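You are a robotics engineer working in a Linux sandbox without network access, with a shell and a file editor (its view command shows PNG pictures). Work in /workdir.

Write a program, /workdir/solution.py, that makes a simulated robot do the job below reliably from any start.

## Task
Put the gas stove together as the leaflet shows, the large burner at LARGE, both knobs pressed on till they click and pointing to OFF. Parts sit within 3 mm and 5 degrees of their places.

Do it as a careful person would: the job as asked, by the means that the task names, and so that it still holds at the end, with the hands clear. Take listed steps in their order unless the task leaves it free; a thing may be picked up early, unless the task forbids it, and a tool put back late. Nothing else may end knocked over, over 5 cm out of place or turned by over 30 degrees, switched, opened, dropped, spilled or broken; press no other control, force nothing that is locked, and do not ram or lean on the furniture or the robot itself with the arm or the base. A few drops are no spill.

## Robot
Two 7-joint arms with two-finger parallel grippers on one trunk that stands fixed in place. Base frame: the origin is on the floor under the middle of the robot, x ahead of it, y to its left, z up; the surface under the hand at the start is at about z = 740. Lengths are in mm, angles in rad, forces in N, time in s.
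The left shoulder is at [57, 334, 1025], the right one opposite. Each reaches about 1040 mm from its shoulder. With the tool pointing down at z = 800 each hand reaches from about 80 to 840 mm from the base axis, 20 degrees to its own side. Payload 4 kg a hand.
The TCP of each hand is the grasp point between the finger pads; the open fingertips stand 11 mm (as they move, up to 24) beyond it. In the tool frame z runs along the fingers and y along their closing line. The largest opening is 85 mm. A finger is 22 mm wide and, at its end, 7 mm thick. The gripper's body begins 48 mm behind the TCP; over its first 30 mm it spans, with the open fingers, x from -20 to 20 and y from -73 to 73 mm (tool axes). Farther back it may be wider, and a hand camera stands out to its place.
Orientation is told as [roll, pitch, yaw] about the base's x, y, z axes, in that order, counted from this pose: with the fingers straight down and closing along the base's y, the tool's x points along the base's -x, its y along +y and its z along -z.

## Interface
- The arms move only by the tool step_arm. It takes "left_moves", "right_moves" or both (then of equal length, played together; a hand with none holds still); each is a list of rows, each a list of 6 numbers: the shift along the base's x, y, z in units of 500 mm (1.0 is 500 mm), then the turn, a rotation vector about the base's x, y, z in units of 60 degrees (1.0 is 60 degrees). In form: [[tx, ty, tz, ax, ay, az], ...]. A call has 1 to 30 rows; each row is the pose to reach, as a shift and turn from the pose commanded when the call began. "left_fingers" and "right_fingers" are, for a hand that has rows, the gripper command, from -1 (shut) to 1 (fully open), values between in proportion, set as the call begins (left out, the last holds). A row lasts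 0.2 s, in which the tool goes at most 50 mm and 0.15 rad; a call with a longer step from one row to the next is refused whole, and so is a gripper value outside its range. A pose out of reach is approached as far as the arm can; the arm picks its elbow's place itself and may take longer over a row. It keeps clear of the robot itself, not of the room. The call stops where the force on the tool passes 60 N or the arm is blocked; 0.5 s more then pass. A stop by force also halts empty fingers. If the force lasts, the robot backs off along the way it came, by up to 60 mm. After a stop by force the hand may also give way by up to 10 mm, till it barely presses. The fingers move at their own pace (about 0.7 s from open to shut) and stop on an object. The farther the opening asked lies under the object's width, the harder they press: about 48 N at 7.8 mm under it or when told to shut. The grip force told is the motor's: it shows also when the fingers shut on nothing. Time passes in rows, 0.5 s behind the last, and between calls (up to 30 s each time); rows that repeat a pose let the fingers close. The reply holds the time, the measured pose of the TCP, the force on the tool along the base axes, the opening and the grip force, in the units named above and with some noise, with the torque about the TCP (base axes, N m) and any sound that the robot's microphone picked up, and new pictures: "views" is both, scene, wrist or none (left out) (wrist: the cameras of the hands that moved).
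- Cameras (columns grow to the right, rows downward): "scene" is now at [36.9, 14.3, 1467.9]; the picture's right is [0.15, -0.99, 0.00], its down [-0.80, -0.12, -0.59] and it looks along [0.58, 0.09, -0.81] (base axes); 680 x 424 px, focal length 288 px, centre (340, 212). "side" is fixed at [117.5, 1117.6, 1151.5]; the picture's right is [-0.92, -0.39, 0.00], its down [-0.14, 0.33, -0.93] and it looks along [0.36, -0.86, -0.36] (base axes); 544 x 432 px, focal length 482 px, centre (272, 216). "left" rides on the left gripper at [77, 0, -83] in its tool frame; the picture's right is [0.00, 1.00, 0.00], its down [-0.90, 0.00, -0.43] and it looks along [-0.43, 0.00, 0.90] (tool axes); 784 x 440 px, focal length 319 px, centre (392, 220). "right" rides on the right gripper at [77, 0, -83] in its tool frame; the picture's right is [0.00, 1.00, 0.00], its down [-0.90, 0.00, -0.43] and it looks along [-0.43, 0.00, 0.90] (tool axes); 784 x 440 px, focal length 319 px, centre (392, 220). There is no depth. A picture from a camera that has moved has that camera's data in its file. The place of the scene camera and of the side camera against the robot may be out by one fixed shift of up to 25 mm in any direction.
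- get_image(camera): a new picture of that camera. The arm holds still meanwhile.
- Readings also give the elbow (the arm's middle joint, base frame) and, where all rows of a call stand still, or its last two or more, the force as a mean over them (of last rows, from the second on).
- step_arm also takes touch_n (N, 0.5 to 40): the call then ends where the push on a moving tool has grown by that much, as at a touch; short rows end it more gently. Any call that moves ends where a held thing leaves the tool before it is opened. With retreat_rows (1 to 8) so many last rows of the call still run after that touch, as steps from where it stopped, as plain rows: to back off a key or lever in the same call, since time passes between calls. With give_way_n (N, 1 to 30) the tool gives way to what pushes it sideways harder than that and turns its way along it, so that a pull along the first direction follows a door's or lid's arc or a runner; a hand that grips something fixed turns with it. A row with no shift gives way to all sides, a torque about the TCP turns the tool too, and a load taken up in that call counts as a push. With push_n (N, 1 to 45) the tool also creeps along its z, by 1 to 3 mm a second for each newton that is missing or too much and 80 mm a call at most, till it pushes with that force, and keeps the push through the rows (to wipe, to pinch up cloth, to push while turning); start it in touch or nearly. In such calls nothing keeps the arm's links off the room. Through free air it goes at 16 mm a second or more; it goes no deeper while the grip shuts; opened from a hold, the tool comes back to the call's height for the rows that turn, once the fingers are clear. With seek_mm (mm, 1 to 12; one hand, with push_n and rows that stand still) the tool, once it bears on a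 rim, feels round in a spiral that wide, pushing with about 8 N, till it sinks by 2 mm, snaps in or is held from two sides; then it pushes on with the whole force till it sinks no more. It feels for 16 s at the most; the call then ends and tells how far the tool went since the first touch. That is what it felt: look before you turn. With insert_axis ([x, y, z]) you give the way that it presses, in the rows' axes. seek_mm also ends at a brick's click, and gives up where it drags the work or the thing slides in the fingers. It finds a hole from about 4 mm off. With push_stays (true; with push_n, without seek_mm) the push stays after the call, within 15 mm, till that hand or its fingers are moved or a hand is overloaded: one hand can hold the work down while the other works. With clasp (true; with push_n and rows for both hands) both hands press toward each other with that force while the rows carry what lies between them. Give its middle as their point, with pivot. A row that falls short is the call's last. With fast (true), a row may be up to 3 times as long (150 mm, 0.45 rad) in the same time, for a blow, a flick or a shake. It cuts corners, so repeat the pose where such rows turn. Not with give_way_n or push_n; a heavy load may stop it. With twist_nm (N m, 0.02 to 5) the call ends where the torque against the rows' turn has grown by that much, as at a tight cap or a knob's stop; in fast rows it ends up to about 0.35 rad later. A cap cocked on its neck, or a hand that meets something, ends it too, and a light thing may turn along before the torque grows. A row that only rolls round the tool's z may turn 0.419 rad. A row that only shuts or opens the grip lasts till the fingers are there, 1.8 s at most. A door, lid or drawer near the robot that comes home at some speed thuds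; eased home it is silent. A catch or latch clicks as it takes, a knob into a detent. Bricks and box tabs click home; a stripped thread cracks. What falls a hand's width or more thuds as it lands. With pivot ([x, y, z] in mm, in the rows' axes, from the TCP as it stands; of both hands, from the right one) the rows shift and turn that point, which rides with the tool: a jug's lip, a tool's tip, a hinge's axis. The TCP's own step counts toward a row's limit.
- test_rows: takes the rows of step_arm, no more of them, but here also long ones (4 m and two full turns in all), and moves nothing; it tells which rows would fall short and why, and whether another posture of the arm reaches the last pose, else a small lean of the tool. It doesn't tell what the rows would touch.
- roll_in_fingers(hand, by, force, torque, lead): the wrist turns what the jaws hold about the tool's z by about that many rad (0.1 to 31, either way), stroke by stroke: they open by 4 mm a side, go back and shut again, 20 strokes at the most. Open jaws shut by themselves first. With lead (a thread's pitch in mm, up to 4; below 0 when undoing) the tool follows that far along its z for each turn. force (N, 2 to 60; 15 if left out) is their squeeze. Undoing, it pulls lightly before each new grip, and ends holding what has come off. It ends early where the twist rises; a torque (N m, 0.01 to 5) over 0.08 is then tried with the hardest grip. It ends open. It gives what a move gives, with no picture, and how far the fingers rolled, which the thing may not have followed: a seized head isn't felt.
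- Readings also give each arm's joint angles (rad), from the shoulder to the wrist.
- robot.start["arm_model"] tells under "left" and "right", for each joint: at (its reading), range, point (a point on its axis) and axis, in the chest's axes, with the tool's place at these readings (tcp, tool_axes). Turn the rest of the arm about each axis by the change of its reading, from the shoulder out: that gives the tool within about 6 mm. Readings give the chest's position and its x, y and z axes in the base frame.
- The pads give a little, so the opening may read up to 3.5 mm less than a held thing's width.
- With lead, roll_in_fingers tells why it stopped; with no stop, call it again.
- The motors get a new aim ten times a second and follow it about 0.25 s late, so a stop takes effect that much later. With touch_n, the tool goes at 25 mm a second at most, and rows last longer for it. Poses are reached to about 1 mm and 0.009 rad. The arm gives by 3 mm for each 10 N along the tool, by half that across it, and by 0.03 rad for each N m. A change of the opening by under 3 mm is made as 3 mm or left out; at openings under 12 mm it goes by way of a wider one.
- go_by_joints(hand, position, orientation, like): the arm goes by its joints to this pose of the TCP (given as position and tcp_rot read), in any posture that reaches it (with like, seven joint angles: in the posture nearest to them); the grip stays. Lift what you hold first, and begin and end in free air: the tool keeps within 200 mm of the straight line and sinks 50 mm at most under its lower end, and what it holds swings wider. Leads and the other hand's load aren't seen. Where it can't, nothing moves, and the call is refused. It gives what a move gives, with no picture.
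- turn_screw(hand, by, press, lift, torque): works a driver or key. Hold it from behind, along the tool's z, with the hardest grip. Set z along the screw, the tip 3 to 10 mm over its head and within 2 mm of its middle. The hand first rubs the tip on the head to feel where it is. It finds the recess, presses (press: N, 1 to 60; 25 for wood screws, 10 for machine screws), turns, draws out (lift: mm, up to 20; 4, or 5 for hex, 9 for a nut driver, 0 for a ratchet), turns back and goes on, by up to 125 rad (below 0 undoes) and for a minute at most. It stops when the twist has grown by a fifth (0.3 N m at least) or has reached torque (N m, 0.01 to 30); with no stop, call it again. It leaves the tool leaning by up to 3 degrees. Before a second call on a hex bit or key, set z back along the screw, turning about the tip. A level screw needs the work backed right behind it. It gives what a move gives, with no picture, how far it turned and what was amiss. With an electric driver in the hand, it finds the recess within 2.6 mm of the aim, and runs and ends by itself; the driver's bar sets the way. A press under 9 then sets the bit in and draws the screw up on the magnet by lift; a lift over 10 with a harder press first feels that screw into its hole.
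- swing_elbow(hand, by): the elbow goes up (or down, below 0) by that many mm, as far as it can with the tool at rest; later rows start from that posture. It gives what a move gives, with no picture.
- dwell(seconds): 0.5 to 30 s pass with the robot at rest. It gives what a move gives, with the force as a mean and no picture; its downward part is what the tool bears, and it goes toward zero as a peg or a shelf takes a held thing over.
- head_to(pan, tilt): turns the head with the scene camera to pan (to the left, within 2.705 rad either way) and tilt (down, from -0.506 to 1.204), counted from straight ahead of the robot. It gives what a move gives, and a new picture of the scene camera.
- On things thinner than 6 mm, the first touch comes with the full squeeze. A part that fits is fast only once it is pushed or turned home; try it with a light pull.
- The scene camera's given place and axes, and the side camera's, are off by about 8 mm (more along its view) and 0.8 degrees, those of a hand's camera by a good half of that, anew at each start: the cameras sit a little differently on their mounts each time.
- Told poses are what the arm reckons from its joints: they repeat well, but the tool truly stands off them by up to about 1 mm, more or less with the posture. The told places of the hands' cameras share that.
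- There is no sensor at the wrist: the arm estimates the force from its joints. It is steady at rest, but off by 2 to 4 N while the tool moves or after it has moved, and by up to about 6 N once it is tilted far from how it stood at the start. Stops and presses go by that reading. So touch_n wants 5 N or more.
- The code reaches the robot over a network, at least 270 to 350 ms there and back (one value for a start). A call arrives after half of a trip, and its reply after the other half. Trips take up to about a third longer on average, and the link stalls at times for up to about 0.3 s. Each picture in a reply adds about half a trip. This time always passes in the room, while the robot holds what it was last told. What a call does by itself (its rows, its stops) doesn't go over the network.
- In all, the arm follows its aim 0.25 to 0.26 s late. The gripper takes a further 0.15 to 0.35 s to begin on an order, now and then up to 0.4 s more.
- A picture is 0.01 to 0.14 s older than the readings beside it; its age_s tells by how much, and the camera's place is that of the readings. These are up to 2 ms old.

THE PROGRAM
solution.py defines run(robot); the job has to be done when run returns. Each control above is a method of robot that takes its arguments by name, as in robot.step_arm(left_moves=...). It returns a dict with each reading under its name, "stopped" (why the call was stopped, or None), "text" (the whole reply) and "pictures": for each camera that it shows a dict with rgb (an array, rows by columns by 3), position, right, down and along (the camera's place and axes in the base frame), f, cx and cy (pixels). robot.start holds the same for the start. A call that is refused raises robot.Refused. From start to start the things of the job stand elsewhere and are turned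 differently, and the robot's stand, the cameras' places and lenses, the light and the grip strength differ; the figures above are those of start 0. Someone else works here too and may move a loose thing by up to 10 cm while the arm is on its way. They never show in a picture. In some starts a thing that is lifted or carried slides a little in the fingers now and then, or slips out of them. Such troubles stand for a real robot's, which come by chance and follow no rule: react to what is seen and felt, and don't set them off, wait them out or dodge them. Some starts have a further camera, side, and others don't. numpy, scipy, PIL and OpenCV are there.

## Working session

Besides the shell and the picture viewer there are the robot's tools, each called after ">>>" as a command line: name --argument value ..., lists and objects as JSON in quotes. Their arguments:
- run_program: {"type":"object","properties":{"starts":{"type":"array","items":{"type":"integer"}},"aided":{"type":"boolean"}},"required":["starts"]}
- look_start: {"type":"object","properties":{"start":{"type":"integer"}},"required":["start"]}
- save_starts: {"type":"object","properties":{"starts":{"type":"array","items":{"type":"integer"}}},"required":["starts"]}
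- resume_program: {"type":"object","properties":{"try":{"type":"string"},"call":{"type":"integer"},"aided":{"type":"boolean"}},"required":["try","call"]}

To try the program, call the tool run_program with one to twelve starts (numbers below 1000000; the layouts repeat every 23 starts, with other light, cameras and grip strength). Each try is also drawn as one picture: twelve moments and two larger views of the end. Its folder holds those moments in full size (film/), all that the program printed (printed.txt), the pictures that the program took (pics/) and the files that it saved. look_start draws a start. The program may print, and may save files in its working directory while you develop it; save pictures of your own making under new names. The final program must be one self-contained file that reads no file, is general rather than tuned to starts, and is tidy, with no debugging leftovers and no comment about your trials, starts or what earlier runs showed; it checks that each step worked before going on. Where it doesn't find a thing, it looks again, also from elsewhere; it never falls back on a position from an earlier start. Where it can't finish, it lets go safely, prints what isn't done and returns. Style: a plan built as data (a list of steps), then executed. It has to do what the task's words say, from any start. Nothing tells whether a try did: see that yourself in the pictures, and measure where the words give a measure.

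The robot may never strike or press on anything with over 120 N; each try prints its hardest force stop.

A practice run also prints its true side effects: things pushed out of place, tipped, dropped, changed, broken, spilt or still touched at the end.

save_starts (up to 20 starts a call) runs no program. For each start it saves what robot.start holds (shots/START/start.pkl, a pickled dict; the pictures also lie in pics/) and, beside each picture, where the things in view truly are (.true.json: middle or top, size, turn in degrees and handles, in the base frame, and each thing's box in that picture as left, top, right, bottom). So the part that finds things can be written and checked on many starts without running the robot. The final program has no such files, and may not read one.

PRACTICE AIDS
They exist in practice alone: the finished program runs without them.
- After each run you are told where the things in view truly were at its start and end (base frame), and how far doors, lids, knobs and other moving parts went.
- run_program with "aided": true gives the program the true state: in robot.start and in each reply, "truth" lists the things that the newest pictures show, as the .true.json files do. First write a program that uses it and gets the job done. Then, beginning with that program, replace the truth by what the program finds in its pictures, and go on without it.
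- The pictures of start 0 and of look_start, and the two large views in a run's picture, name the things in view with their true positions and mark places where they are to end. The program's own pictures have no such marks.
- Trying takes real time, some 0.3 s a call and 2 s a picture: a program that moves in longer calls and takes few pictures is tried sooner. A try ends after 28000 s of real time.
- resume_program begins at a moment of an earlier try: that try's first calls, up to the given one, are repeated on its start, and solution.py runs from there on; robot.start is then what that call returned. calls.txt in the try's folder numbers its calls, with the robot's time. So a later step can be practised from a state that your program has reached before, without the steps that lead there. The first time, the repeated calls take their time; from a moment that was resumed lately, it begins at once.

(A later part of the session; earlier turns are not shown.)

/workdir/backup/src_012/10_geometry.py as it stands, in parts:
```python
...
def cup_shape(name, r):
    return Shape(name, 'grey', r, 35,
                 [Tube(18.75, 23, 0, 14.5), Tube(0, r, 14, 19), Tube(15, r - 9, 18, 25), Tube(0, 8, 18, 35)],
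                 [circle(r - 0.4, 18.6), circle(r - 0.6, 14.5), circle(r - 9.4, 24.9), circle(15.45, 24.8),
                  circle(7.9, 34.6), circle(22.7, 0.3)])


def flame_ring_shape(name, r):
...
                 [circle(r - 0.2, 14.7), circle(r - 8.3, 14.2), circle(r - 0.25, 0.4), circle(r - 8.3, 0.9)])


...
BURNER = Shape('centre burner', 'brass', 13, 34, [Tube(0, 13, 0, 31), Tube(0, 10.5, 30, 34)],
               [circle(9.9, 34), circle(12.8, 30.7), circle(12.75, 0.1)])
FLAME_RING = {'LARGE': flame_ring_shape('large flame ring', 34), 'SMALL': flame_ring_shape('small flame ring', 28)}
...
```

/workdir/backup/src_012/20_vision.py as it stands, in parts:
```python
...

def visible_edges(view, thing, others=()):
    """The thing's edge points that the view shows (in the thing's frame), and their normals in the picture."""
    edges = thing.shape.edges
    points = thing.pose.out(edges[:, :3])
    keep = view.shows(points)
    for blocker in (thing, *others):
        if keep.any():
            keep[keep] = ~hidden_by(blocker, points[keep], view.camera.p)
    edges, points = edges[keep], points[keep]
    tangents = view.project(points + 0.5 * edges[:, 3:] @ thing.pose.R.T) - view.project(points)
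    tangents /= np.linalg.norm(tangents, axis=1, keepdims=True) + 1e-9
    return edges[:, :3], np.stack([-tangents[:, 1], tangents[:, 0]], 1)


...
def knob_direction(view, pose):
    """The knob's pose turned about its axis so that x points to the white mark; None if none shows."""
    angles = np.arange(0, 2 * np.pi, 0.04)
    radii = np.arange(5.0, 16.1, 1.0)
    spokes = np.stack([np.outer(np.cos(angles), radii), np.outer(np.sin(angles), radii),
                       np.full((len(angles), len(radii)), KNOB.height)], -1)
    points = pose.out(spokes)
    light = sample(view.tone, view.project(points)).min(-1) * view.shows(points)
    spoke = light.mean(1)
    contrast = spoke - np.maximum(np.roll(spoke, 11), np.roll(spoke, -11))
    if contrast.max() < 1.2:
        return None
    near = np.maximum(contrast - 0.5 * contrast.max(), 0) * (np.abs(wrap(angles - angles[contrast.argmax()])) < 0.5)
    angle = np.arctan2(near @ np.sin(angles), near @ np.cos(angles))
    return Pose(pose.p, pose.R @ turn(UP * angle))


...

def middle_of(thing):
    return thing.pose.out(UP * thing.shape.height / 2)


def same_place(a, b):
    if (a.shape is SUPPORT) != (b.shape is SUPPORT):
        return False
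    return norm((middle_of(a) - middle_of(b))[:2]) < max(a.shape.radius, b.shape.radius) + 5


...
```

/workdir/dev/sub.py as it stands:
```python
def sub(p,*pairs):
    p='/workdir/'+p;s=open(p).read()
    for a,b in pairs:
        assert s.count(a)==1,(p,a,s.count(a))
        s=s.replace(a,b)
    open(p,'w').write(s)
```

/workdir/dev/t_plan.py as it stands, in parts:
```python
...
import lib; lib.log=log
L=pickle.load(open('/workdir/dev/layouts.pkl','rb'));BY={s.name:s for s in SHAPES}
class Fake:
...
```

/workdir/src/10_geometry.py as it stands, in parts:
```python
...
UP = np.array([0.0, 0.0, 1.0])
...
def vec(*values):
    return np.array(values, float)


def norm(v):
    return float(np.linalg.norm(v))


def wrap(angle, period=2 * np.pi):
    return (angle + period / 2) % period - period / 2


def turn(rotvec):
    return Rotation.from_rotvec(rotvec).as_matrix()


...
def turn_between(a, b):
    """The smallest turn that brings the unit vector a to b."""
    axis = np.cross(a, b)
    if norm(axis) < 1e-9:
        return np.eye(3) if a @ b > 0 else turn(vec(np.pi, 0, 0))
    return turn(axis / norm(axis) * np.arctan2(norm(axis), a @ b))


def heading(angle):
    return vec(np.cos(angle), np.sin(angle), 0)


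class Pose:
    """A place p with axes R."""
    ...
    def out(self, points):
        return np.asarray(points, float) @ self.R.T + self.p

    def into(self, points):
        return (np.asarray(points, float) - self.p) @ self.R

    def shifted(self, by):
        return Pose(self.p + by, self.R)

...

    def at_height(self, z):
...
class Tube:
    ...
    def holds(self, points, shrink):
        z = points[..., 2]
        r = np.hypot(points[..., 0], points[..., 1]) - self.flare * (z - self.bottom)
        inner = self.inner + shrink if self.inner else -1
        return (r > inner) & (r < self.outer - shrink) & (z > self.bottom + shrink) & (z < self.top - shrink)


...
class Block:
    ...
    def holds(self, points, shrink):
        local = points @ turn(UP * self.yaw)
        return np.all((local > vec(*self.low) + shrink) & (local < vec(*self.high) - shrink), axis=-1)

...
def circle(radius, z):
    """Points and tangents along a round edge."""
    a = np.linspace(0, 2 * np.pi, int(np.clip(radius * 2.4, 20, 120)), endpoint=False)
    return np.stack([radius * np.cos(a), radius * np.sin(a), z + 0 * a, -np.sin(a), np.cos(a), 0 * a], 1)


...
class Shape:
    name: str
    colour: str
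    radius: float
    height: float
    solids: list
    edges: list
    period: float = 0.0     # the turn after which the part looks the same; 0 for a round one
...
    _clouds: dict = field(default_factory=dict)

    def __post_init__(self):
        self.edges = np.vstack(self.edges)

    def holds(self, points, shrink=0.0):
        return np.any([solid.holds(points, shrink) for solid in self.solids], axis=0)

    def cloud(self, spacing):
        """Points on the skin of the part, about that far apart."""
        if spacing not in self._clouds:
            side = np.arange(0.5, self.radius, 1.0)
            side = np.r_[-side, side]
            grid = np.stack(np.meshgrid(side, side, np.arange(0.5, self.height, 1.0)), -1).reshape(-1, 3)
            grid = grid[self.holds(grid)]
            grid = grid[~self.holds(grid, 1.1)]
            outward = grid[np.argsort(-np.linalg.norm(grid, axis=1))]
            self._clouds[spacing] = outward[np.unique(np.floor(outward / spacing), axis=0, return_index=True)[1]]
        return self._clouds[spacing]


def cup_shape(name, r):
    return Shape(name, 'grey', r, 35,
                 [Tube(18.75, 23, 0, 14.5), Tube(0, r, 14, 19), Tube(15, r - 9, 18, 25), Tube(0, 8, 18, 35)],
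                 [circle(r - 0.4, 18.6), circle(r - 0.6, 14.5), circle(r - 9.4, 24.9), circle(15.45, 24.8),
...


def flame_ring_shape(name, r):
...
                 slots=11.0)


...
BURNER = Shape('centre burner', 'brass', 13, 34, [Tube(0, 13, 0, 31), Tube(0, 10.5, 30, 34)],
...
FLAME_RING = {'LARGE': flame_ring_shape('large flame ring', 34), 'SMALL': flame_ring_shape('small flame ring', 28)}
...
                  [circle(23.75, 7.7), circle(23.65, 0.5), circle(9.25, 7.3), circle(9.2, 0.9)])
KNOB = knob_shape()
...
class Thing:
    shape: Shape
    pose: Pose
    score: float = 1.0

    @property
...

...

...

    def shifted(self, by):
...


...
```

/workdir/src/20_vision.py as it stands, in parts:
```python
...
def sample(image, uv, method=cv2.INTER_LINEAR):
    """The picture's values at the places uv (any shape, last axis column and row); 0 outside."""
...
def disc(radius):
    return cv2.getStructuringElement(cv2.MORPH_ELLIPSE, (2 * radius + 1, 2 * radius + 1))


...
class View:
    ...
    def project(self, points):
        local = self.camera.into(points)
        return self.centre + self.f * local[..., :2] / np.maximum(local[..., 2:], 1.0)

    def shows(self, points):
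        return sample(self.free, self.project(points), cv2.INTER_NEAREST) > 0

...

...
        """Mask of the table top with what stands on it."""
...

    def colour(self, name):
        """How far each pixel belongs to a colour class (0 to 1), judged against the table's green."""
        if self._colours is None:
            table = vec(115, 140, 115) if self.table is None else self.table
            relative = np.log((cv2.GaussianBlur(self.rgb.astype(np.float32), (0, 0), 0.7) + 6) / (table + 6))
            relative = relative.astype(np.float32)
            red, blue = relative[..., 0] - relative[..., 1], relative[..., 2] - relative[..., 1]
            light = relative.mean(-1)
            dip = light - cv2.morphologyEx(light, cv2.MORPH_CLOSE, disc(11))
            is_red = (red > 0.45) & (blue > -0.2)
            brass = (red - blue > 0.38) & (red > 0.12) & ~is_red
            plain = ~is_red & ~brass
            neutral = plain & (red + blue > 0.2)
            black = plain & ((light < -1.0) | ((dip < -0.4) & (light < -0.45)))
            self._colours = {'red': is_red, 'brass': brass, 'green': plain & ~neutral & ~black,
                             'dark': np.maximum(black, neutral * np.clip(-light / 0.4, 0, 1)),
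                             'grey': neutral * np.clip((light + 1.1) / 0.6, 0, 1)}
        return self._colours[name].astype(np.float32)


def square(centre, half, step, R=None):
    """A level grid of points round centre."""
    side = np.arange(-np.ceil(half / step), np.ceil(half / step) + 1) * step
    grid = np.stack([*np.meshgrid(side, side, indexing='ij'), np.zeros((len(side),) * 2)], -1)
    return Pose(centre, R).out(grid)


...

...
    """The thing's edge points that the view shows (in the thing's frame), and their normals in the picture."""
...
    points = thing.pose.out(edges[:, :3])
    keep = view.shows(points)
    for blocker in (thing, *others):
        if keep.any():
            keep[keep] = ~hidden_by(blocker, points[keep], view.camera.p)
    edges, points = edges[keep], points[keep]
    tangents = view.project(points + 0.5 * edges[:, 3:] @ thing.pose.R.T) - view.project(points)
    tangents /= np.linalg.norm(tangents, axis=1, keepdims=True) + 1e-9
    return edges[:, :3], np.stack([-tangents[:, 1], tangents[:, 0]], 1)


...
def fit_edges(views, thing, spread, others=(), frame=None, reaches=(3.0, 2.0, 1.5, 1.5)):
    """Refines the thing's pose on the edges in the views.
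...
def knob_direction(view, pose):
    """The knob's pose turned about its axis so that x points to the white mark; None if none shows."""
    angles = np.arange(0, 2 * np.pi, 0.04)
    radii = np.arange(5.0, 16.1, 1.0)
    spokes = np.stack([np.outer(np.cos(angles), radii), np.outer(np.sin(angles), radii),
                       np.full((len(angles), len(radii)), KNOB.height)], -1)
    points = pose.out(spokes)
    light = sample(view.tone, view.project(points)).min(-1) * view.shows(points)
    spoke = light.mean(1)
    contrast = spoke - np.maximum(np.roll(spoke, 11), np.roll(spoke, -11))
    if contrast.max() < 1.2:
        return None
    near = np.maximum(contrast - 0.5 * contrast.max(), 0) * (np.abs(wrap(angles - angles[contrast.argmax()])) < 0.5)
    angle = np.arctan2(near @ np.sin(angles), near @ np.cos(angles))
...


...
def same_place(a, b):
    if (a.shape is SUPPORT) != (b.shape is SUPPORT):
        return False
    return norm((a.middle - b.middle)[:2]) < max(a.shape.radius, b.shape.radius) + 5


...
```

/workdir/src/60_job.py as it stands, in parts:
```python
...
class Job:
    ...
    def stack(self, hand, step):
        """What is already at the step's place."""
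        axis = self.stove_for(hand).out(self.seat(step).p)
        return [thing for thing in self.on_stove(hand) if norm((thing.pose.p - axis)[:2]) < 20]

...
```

View /workdir/pics/m.png

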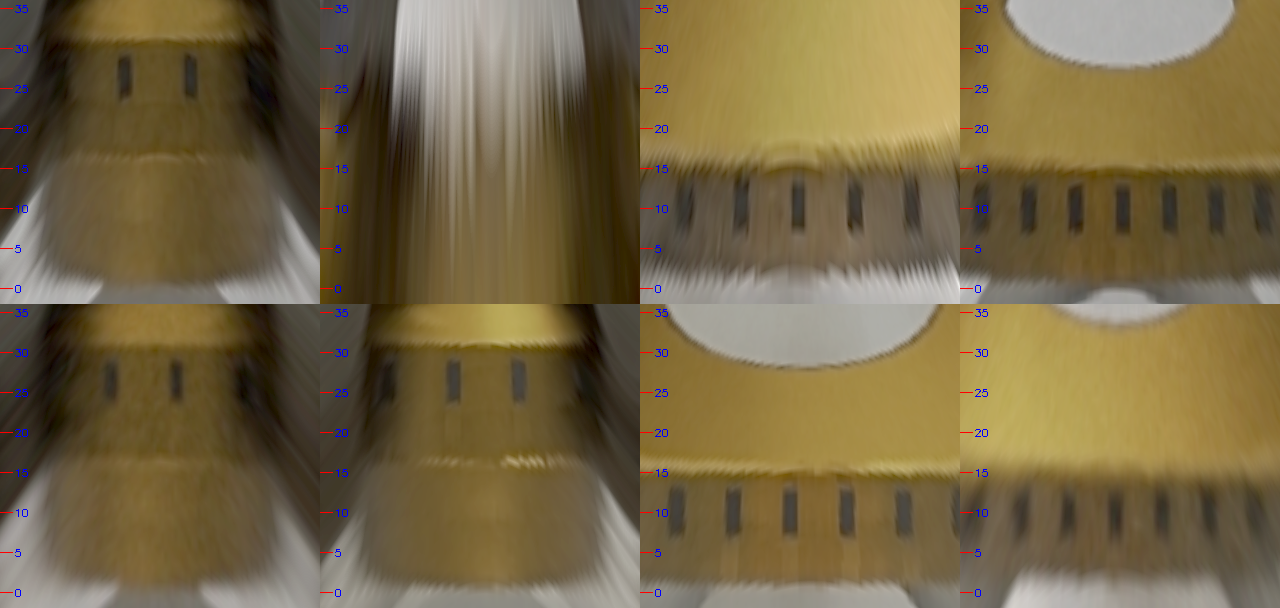

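```bash
cd /workdir && mkdir -p backup && cp -r src backup/src_012 && python3 - <<'E'
import sys;sys.path.insert(0,'/workdir/dev')
from sub import sub
sub('src/10_geometry.py',
("""    _clouds: dict""","""    slots: float = 0.0      # the height of a row of slots round its wall, if it has one
    _clouds: dict"""),
("circle(r - 8.3, 0.9)])","circle(r - 8.3, 0.9)],\n                 slots=11.0)"),
("circle(12.75, 0.1)])","circle(12.75, 0.1)], slots=26.5)"),
("""                  circle(7.9, 34.6), circle(22.7, 0.3)])""","""                  circle(7.9, 34.6), circle(22.7, 0.3), circle(19, 0.3)])"""),
("""    pose: Pose
    score: float = 1.0
""","""    pose: Pose
    score: float = 1.0

    @property
    def middle(self):
        return self.pose.out(UP * self.shape.height / 2)

    def cloud(self, spacing=5.0):
        return self.pose.out(self.shape.cloud(spacing))

    def turned(self, R, pivot=None):
        pivot = self.middle if pivot is None else pivot
        return Thing(self.shape, Pose(pivot + R @ (self.pose.p - pivot), R @ self.pose.R), self.score)

    def shifted(self, by):
        return Thing(self.shape, self.pose.shifted(by), self.score)
"""),
("""        return Pose(self.p + by, self.R)
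""","""        return Pose(self.p + by, self.R)

    def spun(self, angle):
        \"\"\"Turned about its own z.\"\"\"
        return Pose(self.p, self.R @ turn(UP * angle))
"""),
)
sub('src/20_vision.py',
("""def middle_of(thing):
    return thing.pose.out(UP * thing.shape.height / 2)


""",""),
("norm((middle_of(a) - middle_of(b))[:2])","norm((a.middle - b.middle)[:2])"),
("""    def colour(self, name):
""","""    def table_top(self):
        \"\"\"Mask of the table top with what stands on it.\"\"\"
        green = cv2.morphologyEx((self.colour('green') * self.free).astype(np.uint8), cv2.MORPH_OPEN, disc(3))
        _, labels, stats, _ = cv2.connectedComponentsWithStats(green)
        pixels = cv2.findNonZero(green * (stats[labels, 4] > max(400, 0.04 * stats[1:, 4].max(initial=0))))
        mask = np.zeros_like(green)
        return mask if pixels is None else cv2.fillConvexPoly(mask, cv2.convexHull(pixels), 1)

    def colour(self, name):
"""),
("""    return Pose(pose.p, pose.R @ turn(UP * angle))""","""    return pose.spun(angle)"""),
)
E
cat > src/25_posture.py <<'E'


# ---------------------------------------------------------------------------------------------
# Finding a part that has fallen, in whatever posture
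# ---------------------------------------------------------------------------------------------

EDGE_BINS = 8


def thin_edges(view):
    """Mask of the picture's edges, and the direction across them at each pixel."""
    tone = cv2.GaussianBlur(view.tone, (0, 0), 0.8)
    slopes = np.stack([cv2.Sobel(tone, cv2.CV_32F, *order) / 8 for order in ((1, 0), (0, 1))])
    channel = (slopes ** 2).sum(0).argmax(-1)[None, ..., None]
    dx, dy = np.take_along_axis(slopes, channel, -1)[..., 0]
    edges = cv2.Canny((dx * 1000).astype(np.int16), (dy * 1000).astype(np.int16), 70, 130, L2gradient=True)
    return edges > 0, np.arctan2(dy, dx)


class Sighting:
    """What a view shows beyond the things that are known, with an eye to one shape."""

    def __init__(self, view, shape, known, open_ground):
        self.view = view
        explained, covered = np.zeros_like(view.free), np.zeros_like(view.free)
        for thing in known:
            if view.shows(thing.cloud()).any():
                points, _ = visible_edges(view, thing)
                for u, v in np.round(view.project(thing.pose.out(points))).astype(int):
                    cv2.circle(explained, (int(u), int(v)), 3, 1, -1)
                if thing.shape.colour == shape.colour != 'grey':
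                    for u, v in np.round(view.project(thing.cloud(2.0))).astype(int):
                        cv2.circle(covered, (int(u), int(v)), 4, 1, -1)
        edges, self.across = thin_edges(view)
        self.edges = edges & (explained == 0) & (view.free > 0)
        self.colour = view.colour(shape.colour) * (1 - 0.6 * covered)
        own = cv2.dilate(view.colour(shape.colour) * (1 - covered), disc(2))
        self.strange = (self.edges * open_ground * own).astype(np.float32)

    def edge_maps(self, blur):
        """For each direction, how near each pixel is to an edge that runs that way (0 to 1)."""
        maps = []
        for index in range(EDGE_BINS):
            alike = self.edges & (np.abs(wrap(self.across - index * np.pi / EDGE_BINS, np.pi)) < np.pi / EDGE_BINS)
            distance = cv2.distanceTransform((~alike).astype(np.uint8), cv2.DIST_L2, 3)
            maps.append(np.exp(-0.5 * (np.minimum(distance, 50) / blur) ** 2))
        return np.where(self.view.free > 0, maps, 0.3).astype(np.float32)


def strange_places(sightings, shape, ground, count):
    """Where over the ground (a grid of points) the views show the most of something unknown."""
    votes, weights = np.zeros(ground.shape[:2]), np.full(ground.shape[:2], 0.3)
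    middles, cell = ground + UP * min(shape.height, shape.radius) / 2, norm(ground[1, 0] - ground[0, 0])
    reach = np.hypot(shape.radius, shape.height / 2)
    for sighting in sightings:
        view = sighting.view
        scale = view.f / np.maximum(view.camera.into(middles)[..., 2], 50)
        density = sample(cv2.GaussianBlur(sighting.strange, (0, 0), 2.5), view.project(middles)) * scale
        shown = view.shows(middles) & (np.linalg.norm(middles - view.camera.p, axis=-1) < 620)
        kernel = disc(int(reach / cell) + 1).astype(np.float32)
        votes += np.sqrt(np.maximum(cv2.filter2D((density * shown).astype(np.float32), -1, kernel), 0)) * shown
        weights += shown
    votes = cv2.GaussianBlur((votes / weights).astype(np.float32), (0, 0), 0.3 * reach / cell)
    places = []
    while len(places) < count and votes.max() ** 2 * cell ** 2 > 1.5 * shape.radius:
        places.append(ground[np.unravel_index(votes.argmax(), votes.shape)])
        votes[np.linalg.norm((ground - places[-1])[..., :2], axis=-1) < 1.7 * reach] = 0
    return places


def postures(shape):
    """Turns that cover all the ways in which the part can lie."""
    index = np.arange(170) + 0.5
    heights = 1 - 2 * index / len(index)
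    axes = [UP, -UP] + [np.sqrt(1 - z * z) * heading(2.39996 * i) + z * UP for i, z in zip(index, heights)]
    spins = np.arange(5) / 5 * min(shape.period, np.pi) if shape.period else [0.0]
    return [turn_between(UP, axis) @ turn(UP * spin) for axis in axes for spin in spins]


def coarse_match(sightings, maps, thing, shifts):
    """The thing at the shift where its edges and its colour are met best."""
    scores, cloud = np.zeros(len(shifts)), thing.cloud()
    cloud = cloud[::max(1, len(cloud) // 20)]
    for sighting, edge_maps in zip(sightings, maps):
        view = sighting.view
        moves = view.project(thing.middle + shifts)[:, None] - view.project(thing.middle)
        points, normals = visible_edges(view, thing, most=45)
        if len(points) > 8:
            bins = np.round(np.arctan2(normals[:, 1], normals[:, 0]) / np.pi * EDGE_BINS).astype(int) % EDGE_BINS
            uv = np.clip(view.project(thing.pose.out(points)) + moves + 0.5, 0, vec(*view.free.shape[::-1]) - 1)
            scores += edge_maps[bins, uv[..., 1].astype(int), uv[..., 0].astype(int)].mean(1)
        scores += 0.4 * sample(sighting.colour, view.project(cloud) + moves).mean(1)
    return Thing(thing.shape, thing.pose.shifted(shifts[scores.argmax()]), float(scores.max()))


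def slot_contrast(views, thing, height):
    """How much the wall's tone varies from place to place at that height."""
    total, angles = 0.0, np.arange(0, 2 * np.pi, 0.5 / thing.shape.radius)
    outward = np.stack([np.cos(angles), np.sin(angles), 0 * angles], 1)
    points = thing.pose.out(outward * thing.shape.radius + UP * height)
    for view in views:
        rays = view.camera.p - points
        facing = ((outward @ thing.pose.R.T) * rays).sum(1) > 0.3 * np.linalg.norm(rays, axis=1)
        tone = sample(view.tone, view.project(points))[:, :2].mean(1)
        dip = np.minimum(np.roll(tone, 5), np.roll(tone, -5)) - tone
        total += float((np.clip(dip, 0, 2) ** 2)[facing & view.shows(points)].sum())
    return total


def upended(thing):
    return thing.turned(turn(thing.pose.R[:, 0] * np.pi))


def plausibility(sightings, thing, floor_z, known):
    """The fitted thing's score, lessened where its colour is missing or it can't rest there."""
    cloud = thing.cloud(2.0)
    colour = [sample(s.view.colour(thing.shape.colour), s.view.project(cloud[s.view.shows(cloud)])) for s in sightings]
    height = cloud[:, 2].min() - floor_z - 0.5
    sunk = sum(other.shape.holds(other.pose.into(cloud), 1.5).mean() for other in known)
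    propped = any(other.shape.holds(other.pose.into(cloud - 3 * UP), -1.0).any() for other in known)
    amiss = max(-height, 0 if propped else height)
    missing = max(0.0, 0.8 - np.concatenate([[0.0], *colour]).mean())
    return thing.score - 0.7 * missing - min(0.3, 0.04 * max(0.0, amiss - 1.5)) - min(0.3, 3 * sunk)


def find_posture(sightings, shape, place, known):
    """The part as it lies on the floor at about that place, or on the known things there."""
    views = [sighting.view for sighting in sightings]
    step = max(3.0, shape.radius / 14)
    maps = [s.edge_maps(0.75 * step * s.view.f / norm(s.view.camera.p - place)) for s in sightings]
    known = [thing for thing in known if norm((thing.pose.p - place)[:2]) < thing.shape.radius + shape.radius + 40]
    pile = max([thing.cloud()[:, 2].max() - place[2] for thing in known], default=0.0)
    level = square(np.zeros(3), 7 * step, step).reshape(-1, 3)
    shifts = np.vstack([level + UP * z for z in np.arange(0, min(pile, 56) + 0.1, 4.0)])
    rough = []
    for R in postures(shape):
        thing = Thing(shape, Pose(np.zeros(3), R))
        thing = thing.shifted(place - vec(*thing.middle[:2], thing.cloud(2.0)[:, 2].min() - 0.5))
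        rough.append(coarse_match(sightings, maps, thing, shifts))
    rough.sort(key=lambda thing: -thing.score)
    spread = (6, 6, 6, 0.25, 0.25, 0.25 if shape.period else 0.001)
    fits = [fit_edges(views, thing, spread, frame=thing.pose.R, reaches=(7.0, 5.0, 3.0, 2.0)) for thing in rough[:16]]
    fits.sort(key=lambda thing: -plausibility(sightings, thing, place[2], known))
    fits = fits[:4] + [upended(thing) for thing in fits[:2]]
    if shape is KNOB:
        fits += [Thing(shape, thing.pose.spun(np.pi)) for thing in fits[:4]]
    fits = [fit_edges(views, thing, spread, known, thing.pose.R, reaches=(3.0, 2.0, 1.5)) for thing in fits]
    best = max((Thing(shape, thing.pose, plausibility(sightings, thing, place[2], known)) for thing in fits),
               key=lambda thing: thing.score)
    if shape.slots and slot_contrast(views, best, shape.height - shape.slots) > 1.5 * slot_contrast(views, best, shape.slots):
        best = upended(best)
    return upended(best) if shape is KNOB_RING and best.pose.tilt > np.pi / 2 else best
E
python3 - <<'E'
import sys;sys.path.insert(0,'/workdir/dev')
from sub import sub
sub('src/20_vision.py',
("def visible_edges(view, thing, others=()):","def visible_edges(view, thing, others=(), most=10000):"),
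("    edges = thing.shape.edges\n","    edges = thing.shape.edges[::max(1, len(thing.shape.edges) // (2 * most))]\n"),
)
E
sed -n '/def do(self/,$p' src/60_job.py | head -5; cat src/50_plan.py | sed -n '28,75p'
```

```text
    def do(self, step):
        for _ in range(ATTEMPTS):
            try:
                log('=====', step)  #DEV
                transfer = self.take(step)
    lambda size: Step(KNOB_RING, size, 'spindle', 0, 20, (SPINDLE,)),
    lambda size: Step(KNOB, size, 'spindle', 8, 20, (SPINDLE,), press=True),
]
PLAN = [stage(size) for stage in STAGES for size in ('LARGE', 'SMALL')]


# ---------------------------------------------------------------------------------------------
# Grasps
# ---------------------------------------------------------------------------------------------

@dataclass
class Grasp:
    tool: Pose          # in the part's frame
    width: float
    opening: float      # on the way in
    cost: float


TIP_HEIGHT = {**{cup: 8.0 for cup in CUP.values()}, **{ring: 4.5 for ring in FLAME_RING.values()},
              **{lid: 5.5 for lid in LID.values()}, BURNER: 15.0, KNOB_RING: 2.0, KNOB: 4.0}
TRAY_WALL_LEAN = 0.495
PITCHES = np.arange(-5, 7) * 0.135
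YAWS = np.arange(24) * np.pi / 12


def pinch(tips, axes, width, opening, cost):
    return Grasp(Pose(tips - axes[:, 2] * fingertip(width), axes), width, opening, cost)


def grasps_of(shape):
    """The ways to hold an upright part so that it can be set into its seat."""
    if shape is TRAY:
        return [pinch(vec(0, 69.8 * side, 6.6), tool_axes(-TRAY_WALL_LEAN * side, 0, 0), 3.5, 9.0, 0)
                for side in (1, -1)]
    if shape is SUPPORT:
        return [pinch(54 * heading(np.pi / 4) + UP * 48, tool_axes(0, pitch, np.pi / 4 + yaw), 5.0, 28.0,
                      cost + 12 * pitch ** 2)
                for yaw, cost in ((np.pi, 0), (0, 1.5)) for pitch in (0, -0.27, 0.27)]
    width = 38.0 if shape is KNOB else 2 * shape.radius
    return [pinch(UP * max(TIP_HEIGHT[shape], 1.6 + 8.5 * abs(np.sin(pitch))), tool_axes(0, pitch, yaw),
                  width, min(85.0, width + 20), 14 * pitch ** 2)
            for pitch in PITCHES for yaw in (YAWS[np.abs(np.cos(YAWS)) > 0.4] if shape is KNOB else [0])]


def look_alikes(shape, pose):
    """The poses that put the part just where this one does."""
    turns = np.arange(0, 2 * np.pi - 1e-6, shape.period) if shape.period else YAWS
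    return [Pose(pose.p, pose.R @ turn(UP * angle)) for angle in turns]
```

```bash
cd /workdir && ls -la . src dev && wc -l src/*.py && cat build.sh && cat src/10_geometry.py
```

```text
.:
total 124
drwxr-xr-x  9 agent agent  4096 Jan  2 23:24 .
drwxr-xr-x 22 root  root   4096 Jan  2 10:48 ..
drwxr-xr-x  3 agent agent  4096 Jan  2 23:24 backup
-rwxr-xr-x  1 agent agent   226 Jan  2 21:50 build.sh
drwxr-xr-x  2 agent agent  4096 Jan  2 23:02 dev
drwxr-xr-x  2 agent agent  4096 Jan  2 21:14 pics
drwxr-xr-x 21 agent agent  4096 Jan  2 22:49 runs
drwxr-xr-x 25 agent agent  4096 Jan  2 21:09 shots
-rw-r--r--  1 agent agent 80464 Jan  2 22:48 solution.py
drwxr-xr-x  2 agent agent  4096 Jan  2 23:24 src
drwxr-xr-x  3 agent agent  4096 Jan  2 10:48 start0
-rw-r--r--  1 agent agent   375 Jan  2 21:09 truth.py

dev:
total 116
drwxr-xr-x 2 agent agent  4096 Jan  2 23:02 .
drwxr-xr-x 9 agent agent  4096 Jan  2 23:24 ..
-rw-r--r-- 1 agent agent  2090 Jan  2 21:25 base.py
-rw-r--r-- 1 agent agent   728 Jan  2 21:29 cal1.py
-rw-r--r-- 1 agent agent  2797 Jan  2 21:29 cal2.py
-rw-r--r-- 1 agent agent   422 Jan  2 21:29 cal_left.pkl
-rw-r--r-- 1 agent agent   422 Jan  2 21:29 cal_right.pkl
-rw-r--r-- 1 agent agent 31770 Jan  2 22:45 layouts.pkl
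-rw-r--r-- 1 agent agent  1603 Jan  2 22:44 layouts.py
-rw-r--r-- 1 agent agent   872 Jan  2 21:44 lib.py
-rw-r--r-- 1 agent agent  2556 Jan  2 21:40 meas.py
-rw-r--r-- 1 agent agent  2626 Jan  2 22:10 refit.py
-rw-r--r-- 1 agent agent  2971 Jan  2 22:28 refit2.py
-rw-r--r-- 1 agent agent  1458 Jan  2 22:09 show.py
-rw-r--r-- 1 agent agent  2378 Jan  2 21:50 spy.py
-rw-r--r-- 1 agent agent   878 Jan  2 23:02 stats.py
-rw-r--r-- 1 agent agent   174 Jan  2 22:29 sub.py
-rw-r--r-- 1 agent agent  1584 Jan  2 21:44 t_find.py
-rw-r--r-- 1 agent agent  2081 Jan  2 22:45 t_plan.py
-rw-r--r-- 1 agent agent   814 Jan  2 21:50 t_stove.py
-rw-r--r-- 1 agent agent  1349 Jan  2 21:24 util.py
-rw-r--r-- 1 agent agent   847 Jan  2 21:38 v6.py

src:
total 112
drwxr-xr-x 2 agent agent  4096 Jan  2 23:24 .
drwxr-xr-x 9 agent agent  4096 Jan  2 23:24 ..
-rw-r--r-- 1 agent agent 11703 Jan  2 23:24 10_geometry.py
-rw-r--r-- 1 agent agent 16613 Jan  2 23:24 20_vision.py
-rw-r--r-- 1 agent agent  8712 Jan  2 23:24 25_posture.py
-rw-r--r-- 1 agent agent  8271 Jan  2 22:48 30_stove.py
-rw-r--r-- 1 agent agent  7806 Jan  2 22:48 40_hand.py
-rw-r--r-- 1 agent agent  8353 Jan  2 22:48 50_plan.py
-rw-r--r-- 1 agent agent 26542 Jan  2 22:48 60_job.py
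  303 src/10_geometry.py
  330 src/20_vision.py
  152 src/25_posture.py
  160 src/30_stove.py
  154 src/40_hand.py
  173 src/50_plan.py
  502 src/60_job.py
 1774 total
#!/bin/bash
cd /workdir
if [ "$1" = final ]; then cat src/*.py | grep -v '#DEV$' > solution.py; else cat src/*.py dev/spy.py > solution.py; fi
python3 -c "import ast;ast.parse(open('solution.py').read())" && wc -l solution.py
"""Puts the gas stove together as its leaflet shows.

The plan is a list of steps, one for each part. Lengths are in mm, angles in rad, forces in N.
"""
from dataclasses import dataclass, field

import cv2
import numpy as np
from scipy.optimize import least_squares
from scipy.spatial.transform import Rotation

UP = np.array([0.0, 0.0, 1.0])
TABLE_Z = 740.0


# ---------------------------------------------------------------------------------------------
# Poses
# ---------------------------------------------------------------------------------------------

def vec(*values):
    return np.array(values, float)


def norm(v):
    return float(np.linalg.norm(v))


def wrap(angle, period=2 * np.pi):
    return (angle + period / 2) % period - period / 2


def turn(rotvec):
    return Rotation.from_rotvec(rotvec).as_matrix()


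def rotvec_of(matrix):
    return Rotation.from_matrix(matrix).as_rotvec()


def turn_between(a, b):
    """The smallest turn that brings the unit vector a to b."""
    axis = np.cross(a, b)
    if norm(axis) < 1e-9:
        return np.eye(3) if a @ b > 0 else turn(vec(np.pi, 0, 0))
    return turn(axis / norm(axis) * np.arctan2(norm(axis), a @ b))


def heading(angle):
    return vec(np.cos(angle), np.sin(angle), 0)


class Pose:
    """A place p with axes R."""

    def __init__(self, p, R=None):
        self.p = np.array(p, float)
        self.R = np.eye(3) if R is None else R

    def __matmul__(self, other):
        return Pose(self.out(other.p), self.R @ other.R)

    def inverse(self):
        return Pose(-self.R.T @ self.p, self.R.T)

    def out(self, points):
        return np.asarray(points, float) @ self.R.T + self.p

    def into(self, points):
        return (np.asarray(points, float) - self.p) @ self.R

    def shifted(self, by):
        return Pose(self.p + by, self.R)

    def spun(self, angle):
        """Turned about its own z."""
        return Pose(self.p, self.R @ turn(UP * angle))

    def at_height(self, z):
        return Pose(vec(self.p[0], self.p[1], z), self.R)

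    @property
    def yaw(self):
        return float(np.arctan2(self.R[1, 0], self.R[0, 0]))

    @property
    def tilt(self):
        return float(np.arccos(np.clip(self.R[2, 2], -1, 1)))


def flat_pose(p, yaw=0.0):
    return Pose(p, turn(UP * yaw))


# ---------------------------------------------------------------------------------------------
# Shapes of the parts: origin in the middle of the underside, z up
# ---------------------------------------------------------------------------------------------

@dataclass
class Tube:
    inner: float
    outer: float
    bottom: float
    top: float
    flare: float = 0.0

    def holds(self, points, shrink):
        z = points[..., 2]
        r = np.hypot(points[..., 0], points[..., 1]) - self.flare * (z - self.bottom)
        inner = self.inner + shrink if self.inner else -1
        return (r > inner) & (r < self.outer - shrink) & (z > self.bottom + shrink) & (z < self.top - shrink)


@dataclass
class Block:
    low: tuple
    high: tuple
    yaw: float = 0.0

    def holds(self, points, shrink):
        local = points @ turn(UP * self.yaw)
        return np.all((local > vec(*self.low) + shrink) & (local < vec(*self.high) - shrink), axis=-1)

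    def corners(self):
        grid = np.stack(np.meshgrid(*zip(self.low, self.high), indexing='ij'), -1).reshape(-1, 3)
        return grid @ turn(UP * self.yaw).T

    def distance(self, points):
        """Signed distance of points from a block that is not turned."""
        beyond = np.maximum(vec(*self.low) - points, points - vec(*self.high))
        return np.linalg.norm(np.maximum(beyond, 0), axis=-1) + np.minimum(beyond.max(-1), 0)


def circle(radius, z):
    """Points and tangents along a round edge."""
    a = np.linspace(0, 2 * np.pi, int(np.clip(radius * 2.4, 20, 120)), endpoint=False)
    return np.stack([radius * np.cos(a), radius * np.sin(a), z + 0 * a, -np.sin(a), np.cos(a), 0 * a], 1)


def line(a, b, yaw=0.0, spacing=3.0):
    """Points and tangents along a straight edge."""
    a, b = turn(UP * yaw) @ vec(*a), turn(UP * yaw) @ vec(*b)
    count = max(2, int(norm(b - a) / spacing))
    along = (np.arange(count)[:, None] + 0.5) / count
    return np.hstack([a + along * (b - a), np.tile((b - a) / norm(b - a), (count, 1))])


@dataclass(eq=False)
class Shape:
    name: str
    colour: str
    radius: float
    height: float
    solids: list
    edges: list
    period: float = 0.0     # the turn after which the part looks the same; 0 for a round one
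    slots: float = 0.0      # the height of a row of slots round its wall, if it has one
    _clouds: dict = field(default_factory=dict)

    def __post_init__(self):
        self.edges = np.vstack(self.edges)

    def holds(self, points, shrink=0.0):
        return np.any([solid.holds(points, shrink) for solid in self.solids], axis=0)

    def cloud(self, spacing):
        """Points on the skin of the part, about that far apart."""
        if spacing not in self._clouds:
            side = np.arange(0.5, self.radius, 1.0)
            side = np.r_[-side, side]
            grid = np.stack(np.meshgrid(side, side, np.arange(0.5, self.height, 1.0)), -1).reshape(-1, 3)
            grid = grid[self.holds(grid)]
            grid = grid[~self.holds(grid, 1.1)]
            outward = grid[np.argsort(-np.linalg.norm(grid, axis=1))]
            self._clouds[spacing] = outward[np.unique(np.floor(outward / spacing), axis=0, return_index=True)[1]]
        return self._clouds[spacing]


def cup_shape(name, r):
    return Shape(name, 'grey', r, 35,
                 [Tube(18.75, 23, 0, 14.5), Tube(0, r, 14, 19), Tube(15, r - 9, 18, 25), Tube(0, 8, 18, 35)],
                 [circle(r - 0.4, 18.6), circle(r - 0.6, 14.5), circle(r - 9.4, 24.9), circle(15.45, 24.8),
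                  circle(7.9, 34.6), circle(22.7, 0.3), circle(19, 0.3)])


def flame_ring_shape(name, r):
    return Shape(name, 'brass', r, 15, [Tube(r - 8.4, r, 0, 15)],
                 [circle(r - 0.2, 14.7), circle(r - 8.3, 14.2), circle(r - 0.25, 0.4), circle(r - 8.3, 0.9)],
                 slots=11.0)


def lid_shape(name, r):
    return Shape(name, 'dark', r, 11, [Tube(13.7, r, 6, 11), Tube(13.7, r - 10, 0, 7)],
                 [circle(r - 0.15, 10.7), circle(r - 0.35, 6.6), circle(13.75, 10.2), circle(13.85, 1.3),
                  circle(r - 10.3, 0.3)])


def support_shape():
    solids, edges = [Tube(77.5, 82.8, 0, 10.7)], [circle(r, z) for r in (77.65, 82.6) for z in (0.2, 10.5)]
    for yaw in np.pi / 4 + np.arange(4) * np.pi / 2:
        solids += [Block((78, -2.5, 10), (89.8, 2.5, 65.2), yaw), Block((41, -2.5, 52), (80, 2.5, 65.2), yaw)]
        for y in (-2.35, 2.35):
            edges += [line((43, y, 64.9), (88, y, 64.9), yaw), line((43, y, 52.25), (76, y, 52.25), yaw),
                      line((89.6, y, 14), (89.6, y, 63), yaw), line((78.2, y, 14), (78.2, y, 50), yaw)]
    return Shape('pan support', 'dark', 91, 65.5, solids, edges, np.pi / 2)


def knob_shape():
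    """The white mark on the fin points along x."""
    edges = [circle(18.75, 0.3), circle(18.7, 12.4), line((1.65, -1.2, 28.7), (1.65, 1.2, 28.7), spacing=0.7),
             line((16.5, -1.2, 28.7), (16.5, 1.2, 28.7), spacing=0.7)]
    for side in (-1, 1):
        edges += [line((-16, 5.05 * side, 27.7), (16, 5.05 * side, 27.7)),
                  line((18.2 * side, -3.5, 27.7), (18.2 * side, 3.5, 27.7), spacing=1.7),
                  line((3, 1.85 * side, 28.7), (16, 1.85 * side, 28.7), spacing=1.2)]
    solids = [Tube(0, 19, 0, 12.7), Block((-18.5, -5.3, 11), (18.5, 5.3, 28))]
    return Shape('knob', 'dark', 19.5, 28.5, solids, edges, 2 * np.pi)


TRAY = Shape('drip tray', 'grey', 76, 14, [Tube(18.6, 68.5, 0, 3), Tube(64.4, 68.1, 0, 14, 0.57)],
             [circle(75.9, 13.9), circle(72.7, 13.95), circle(65.75, 3), circle(18.5, 3)])
CUP = {'LARGE': cup_shape('large burner cup', 34), 'SMALL': cup_shape('small burner cup', 28)}
BURNER = Shape('centre burner', 'brass', 13, 34, [Tube(0, 13, 0, 31), Tube(0, 10.5, 30, 34)],
               [circle(9.9, 34), circle(12.8, 30.7), circle(12.75, 0.1)], slots=26.5)
FLAME_RING = {'LARGE': flame_ring_shape('large flame ring', 34), 'SMALL': flame_ring_shape('small flame ring', 28)}
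LID = {'LARGE': lid_shape('large burner lid', 35), 'SMALL': lid_shape('small burner lid', 29)}
SUPPORT = support_shape()
KNOB_RING = Shape('knob ring', 'red', 24, 8, [Tube(9.1, 24, 0, 8)],
                  [circle(23.75, 7.7), circle(23.65, 0.5), circle(9.25, 7.3), circle(9.2, 0.9)])
KNOB = knob_shape()
SHAPES = [TRAY, *CUP.values(), BURNER, *FLAME_RING.values(), *LID.values(), SUPPORT, KNOB_RING, KNOB]

POST = Shape('burner post', 'grey', 18, 16, [Tube(0, 18, 0, 14.5), Tube(0, 16.5, 14, 16)], [circle(11, 16)])
SPINDLE = Shape('spindle', 'brass', 8.5, 20, [Tube(0, 8.5, 0, 8), Tube(0, 3, 7, 20)],
                [circle(2.6, 19.7), circle(3, 8), circle(8.1, 7.7)])

# The stove's frame: on its top, midway between the burner posts, x to the back (where OFF is).
STOVE_HEIGHT = 70.0
STOVE_BODY = Block((-185, -260, -STOVE_HEIGHT), (115, 260, 0))
GAS_PIPE = Block((115, -206, -50), (152, -194, -30))
POST_AT = {side: vec(0, 135 * side, 0) for side in (1, -1)}
SPINDLE_AT = {side: vec(-143, 60 * side, 0) for side in (1, -1)}
LABEL_AT = {side: vec(-133, 185 * side, 0) for side in (1, -1)}
STOVE_MARKS = [mark for side in (1, -1) for mark in (      # place, colour, radius of a disc as large
    (vec(0, 135 * side, 16), 'dark', 11.0), (vec(-107.2, 60 * side, 0), 'dark', 2.0),
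    (vec(-138.8, 60 * side + 36, 0), 'red', 5.6), (vec(-172.7, 60 * side, 0), 'red', 2.6))]

# The leaflet's frame: in the middle of its lower edge, x to the back.
LEAFLET_HALF_WIDTH = 210.0
LEAFLET_TOP = vec(150, 0, 263)


@dataclass(eq=False)
class Thing:
    shape: Shape
    pose: Pose
    score: float = 1.0

    @property
    def middle(self):
        return self.pose.out(UP * self.shape.height / 2)

    def cloud(self, spacing=5.0):
        return self.pose.out(self.shape.cloud(spacing))

    def turned(self, R, pivot=None):
        pivot = self.middle if pivot is None else pivot
        return Thing(self.shape, Pose(pivot + R @ (self.pose.p - pivot), R @ self.pose.R), self.score)

    def shifted(self, by):
        return Thing(self.shape, self.pose.shifted(by), self.score)


# ---------------------------------------------------------------------------------------------
# The gripper, in tool axes
# ---------------------------------------------------------------------------------------------

CAMERA_AT = vec(77, 0, -83)
CAMERA_ALONG = vec(-0.431, 0, 0.902)
FINGERS_DOWN = np.diag([-1.0, 1.0, -1.0])


def tool_axes(roll, pitch, yaw):
    return Rotation.from_euler('xyz', [roll, pitch, yaw]).as_matrix() @ FINGERS_DOWN


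def fingertip(opening):
    """How far the fingertips stand beyond the TCP."""
    return float(np.sqrt(57.15 ** 2 - (opening / 2 - 5.7) ** 2) - 32.8)


def finger_blocks(opening):
    t, h = fingertip(opening), opening / 2
    blocks = []
    for x, near, far, back, front in ((11, h, h + 7.5, t - 38, t), (9, h, h + 14, t - 40, t - 6),
                                      (15, max(h - 8, 0), h + 31, t - 58, t - 38),
                                      (20, max(h - 25, 0), min(73, h + 48), -62, t - 54)):
        blocks += [Block((-x, near, back), (x, far, front)), Block((-x, -far, back), (x, -near, front))]
    return blocks


BODY_BLOCKS = [Block((-20, -42, -105), (20, 42, -48)), Block((-20, -73, -100), (20, 73, -60)),
               Block((-44, -44, -350), (44, 44, -103)), Block((40, -18, -125), (98, 18, -78)),
               Block((-60, -22, -125), (-38, 22, -83)), Block((30, -50, -178), (82, 50, -138))]
```

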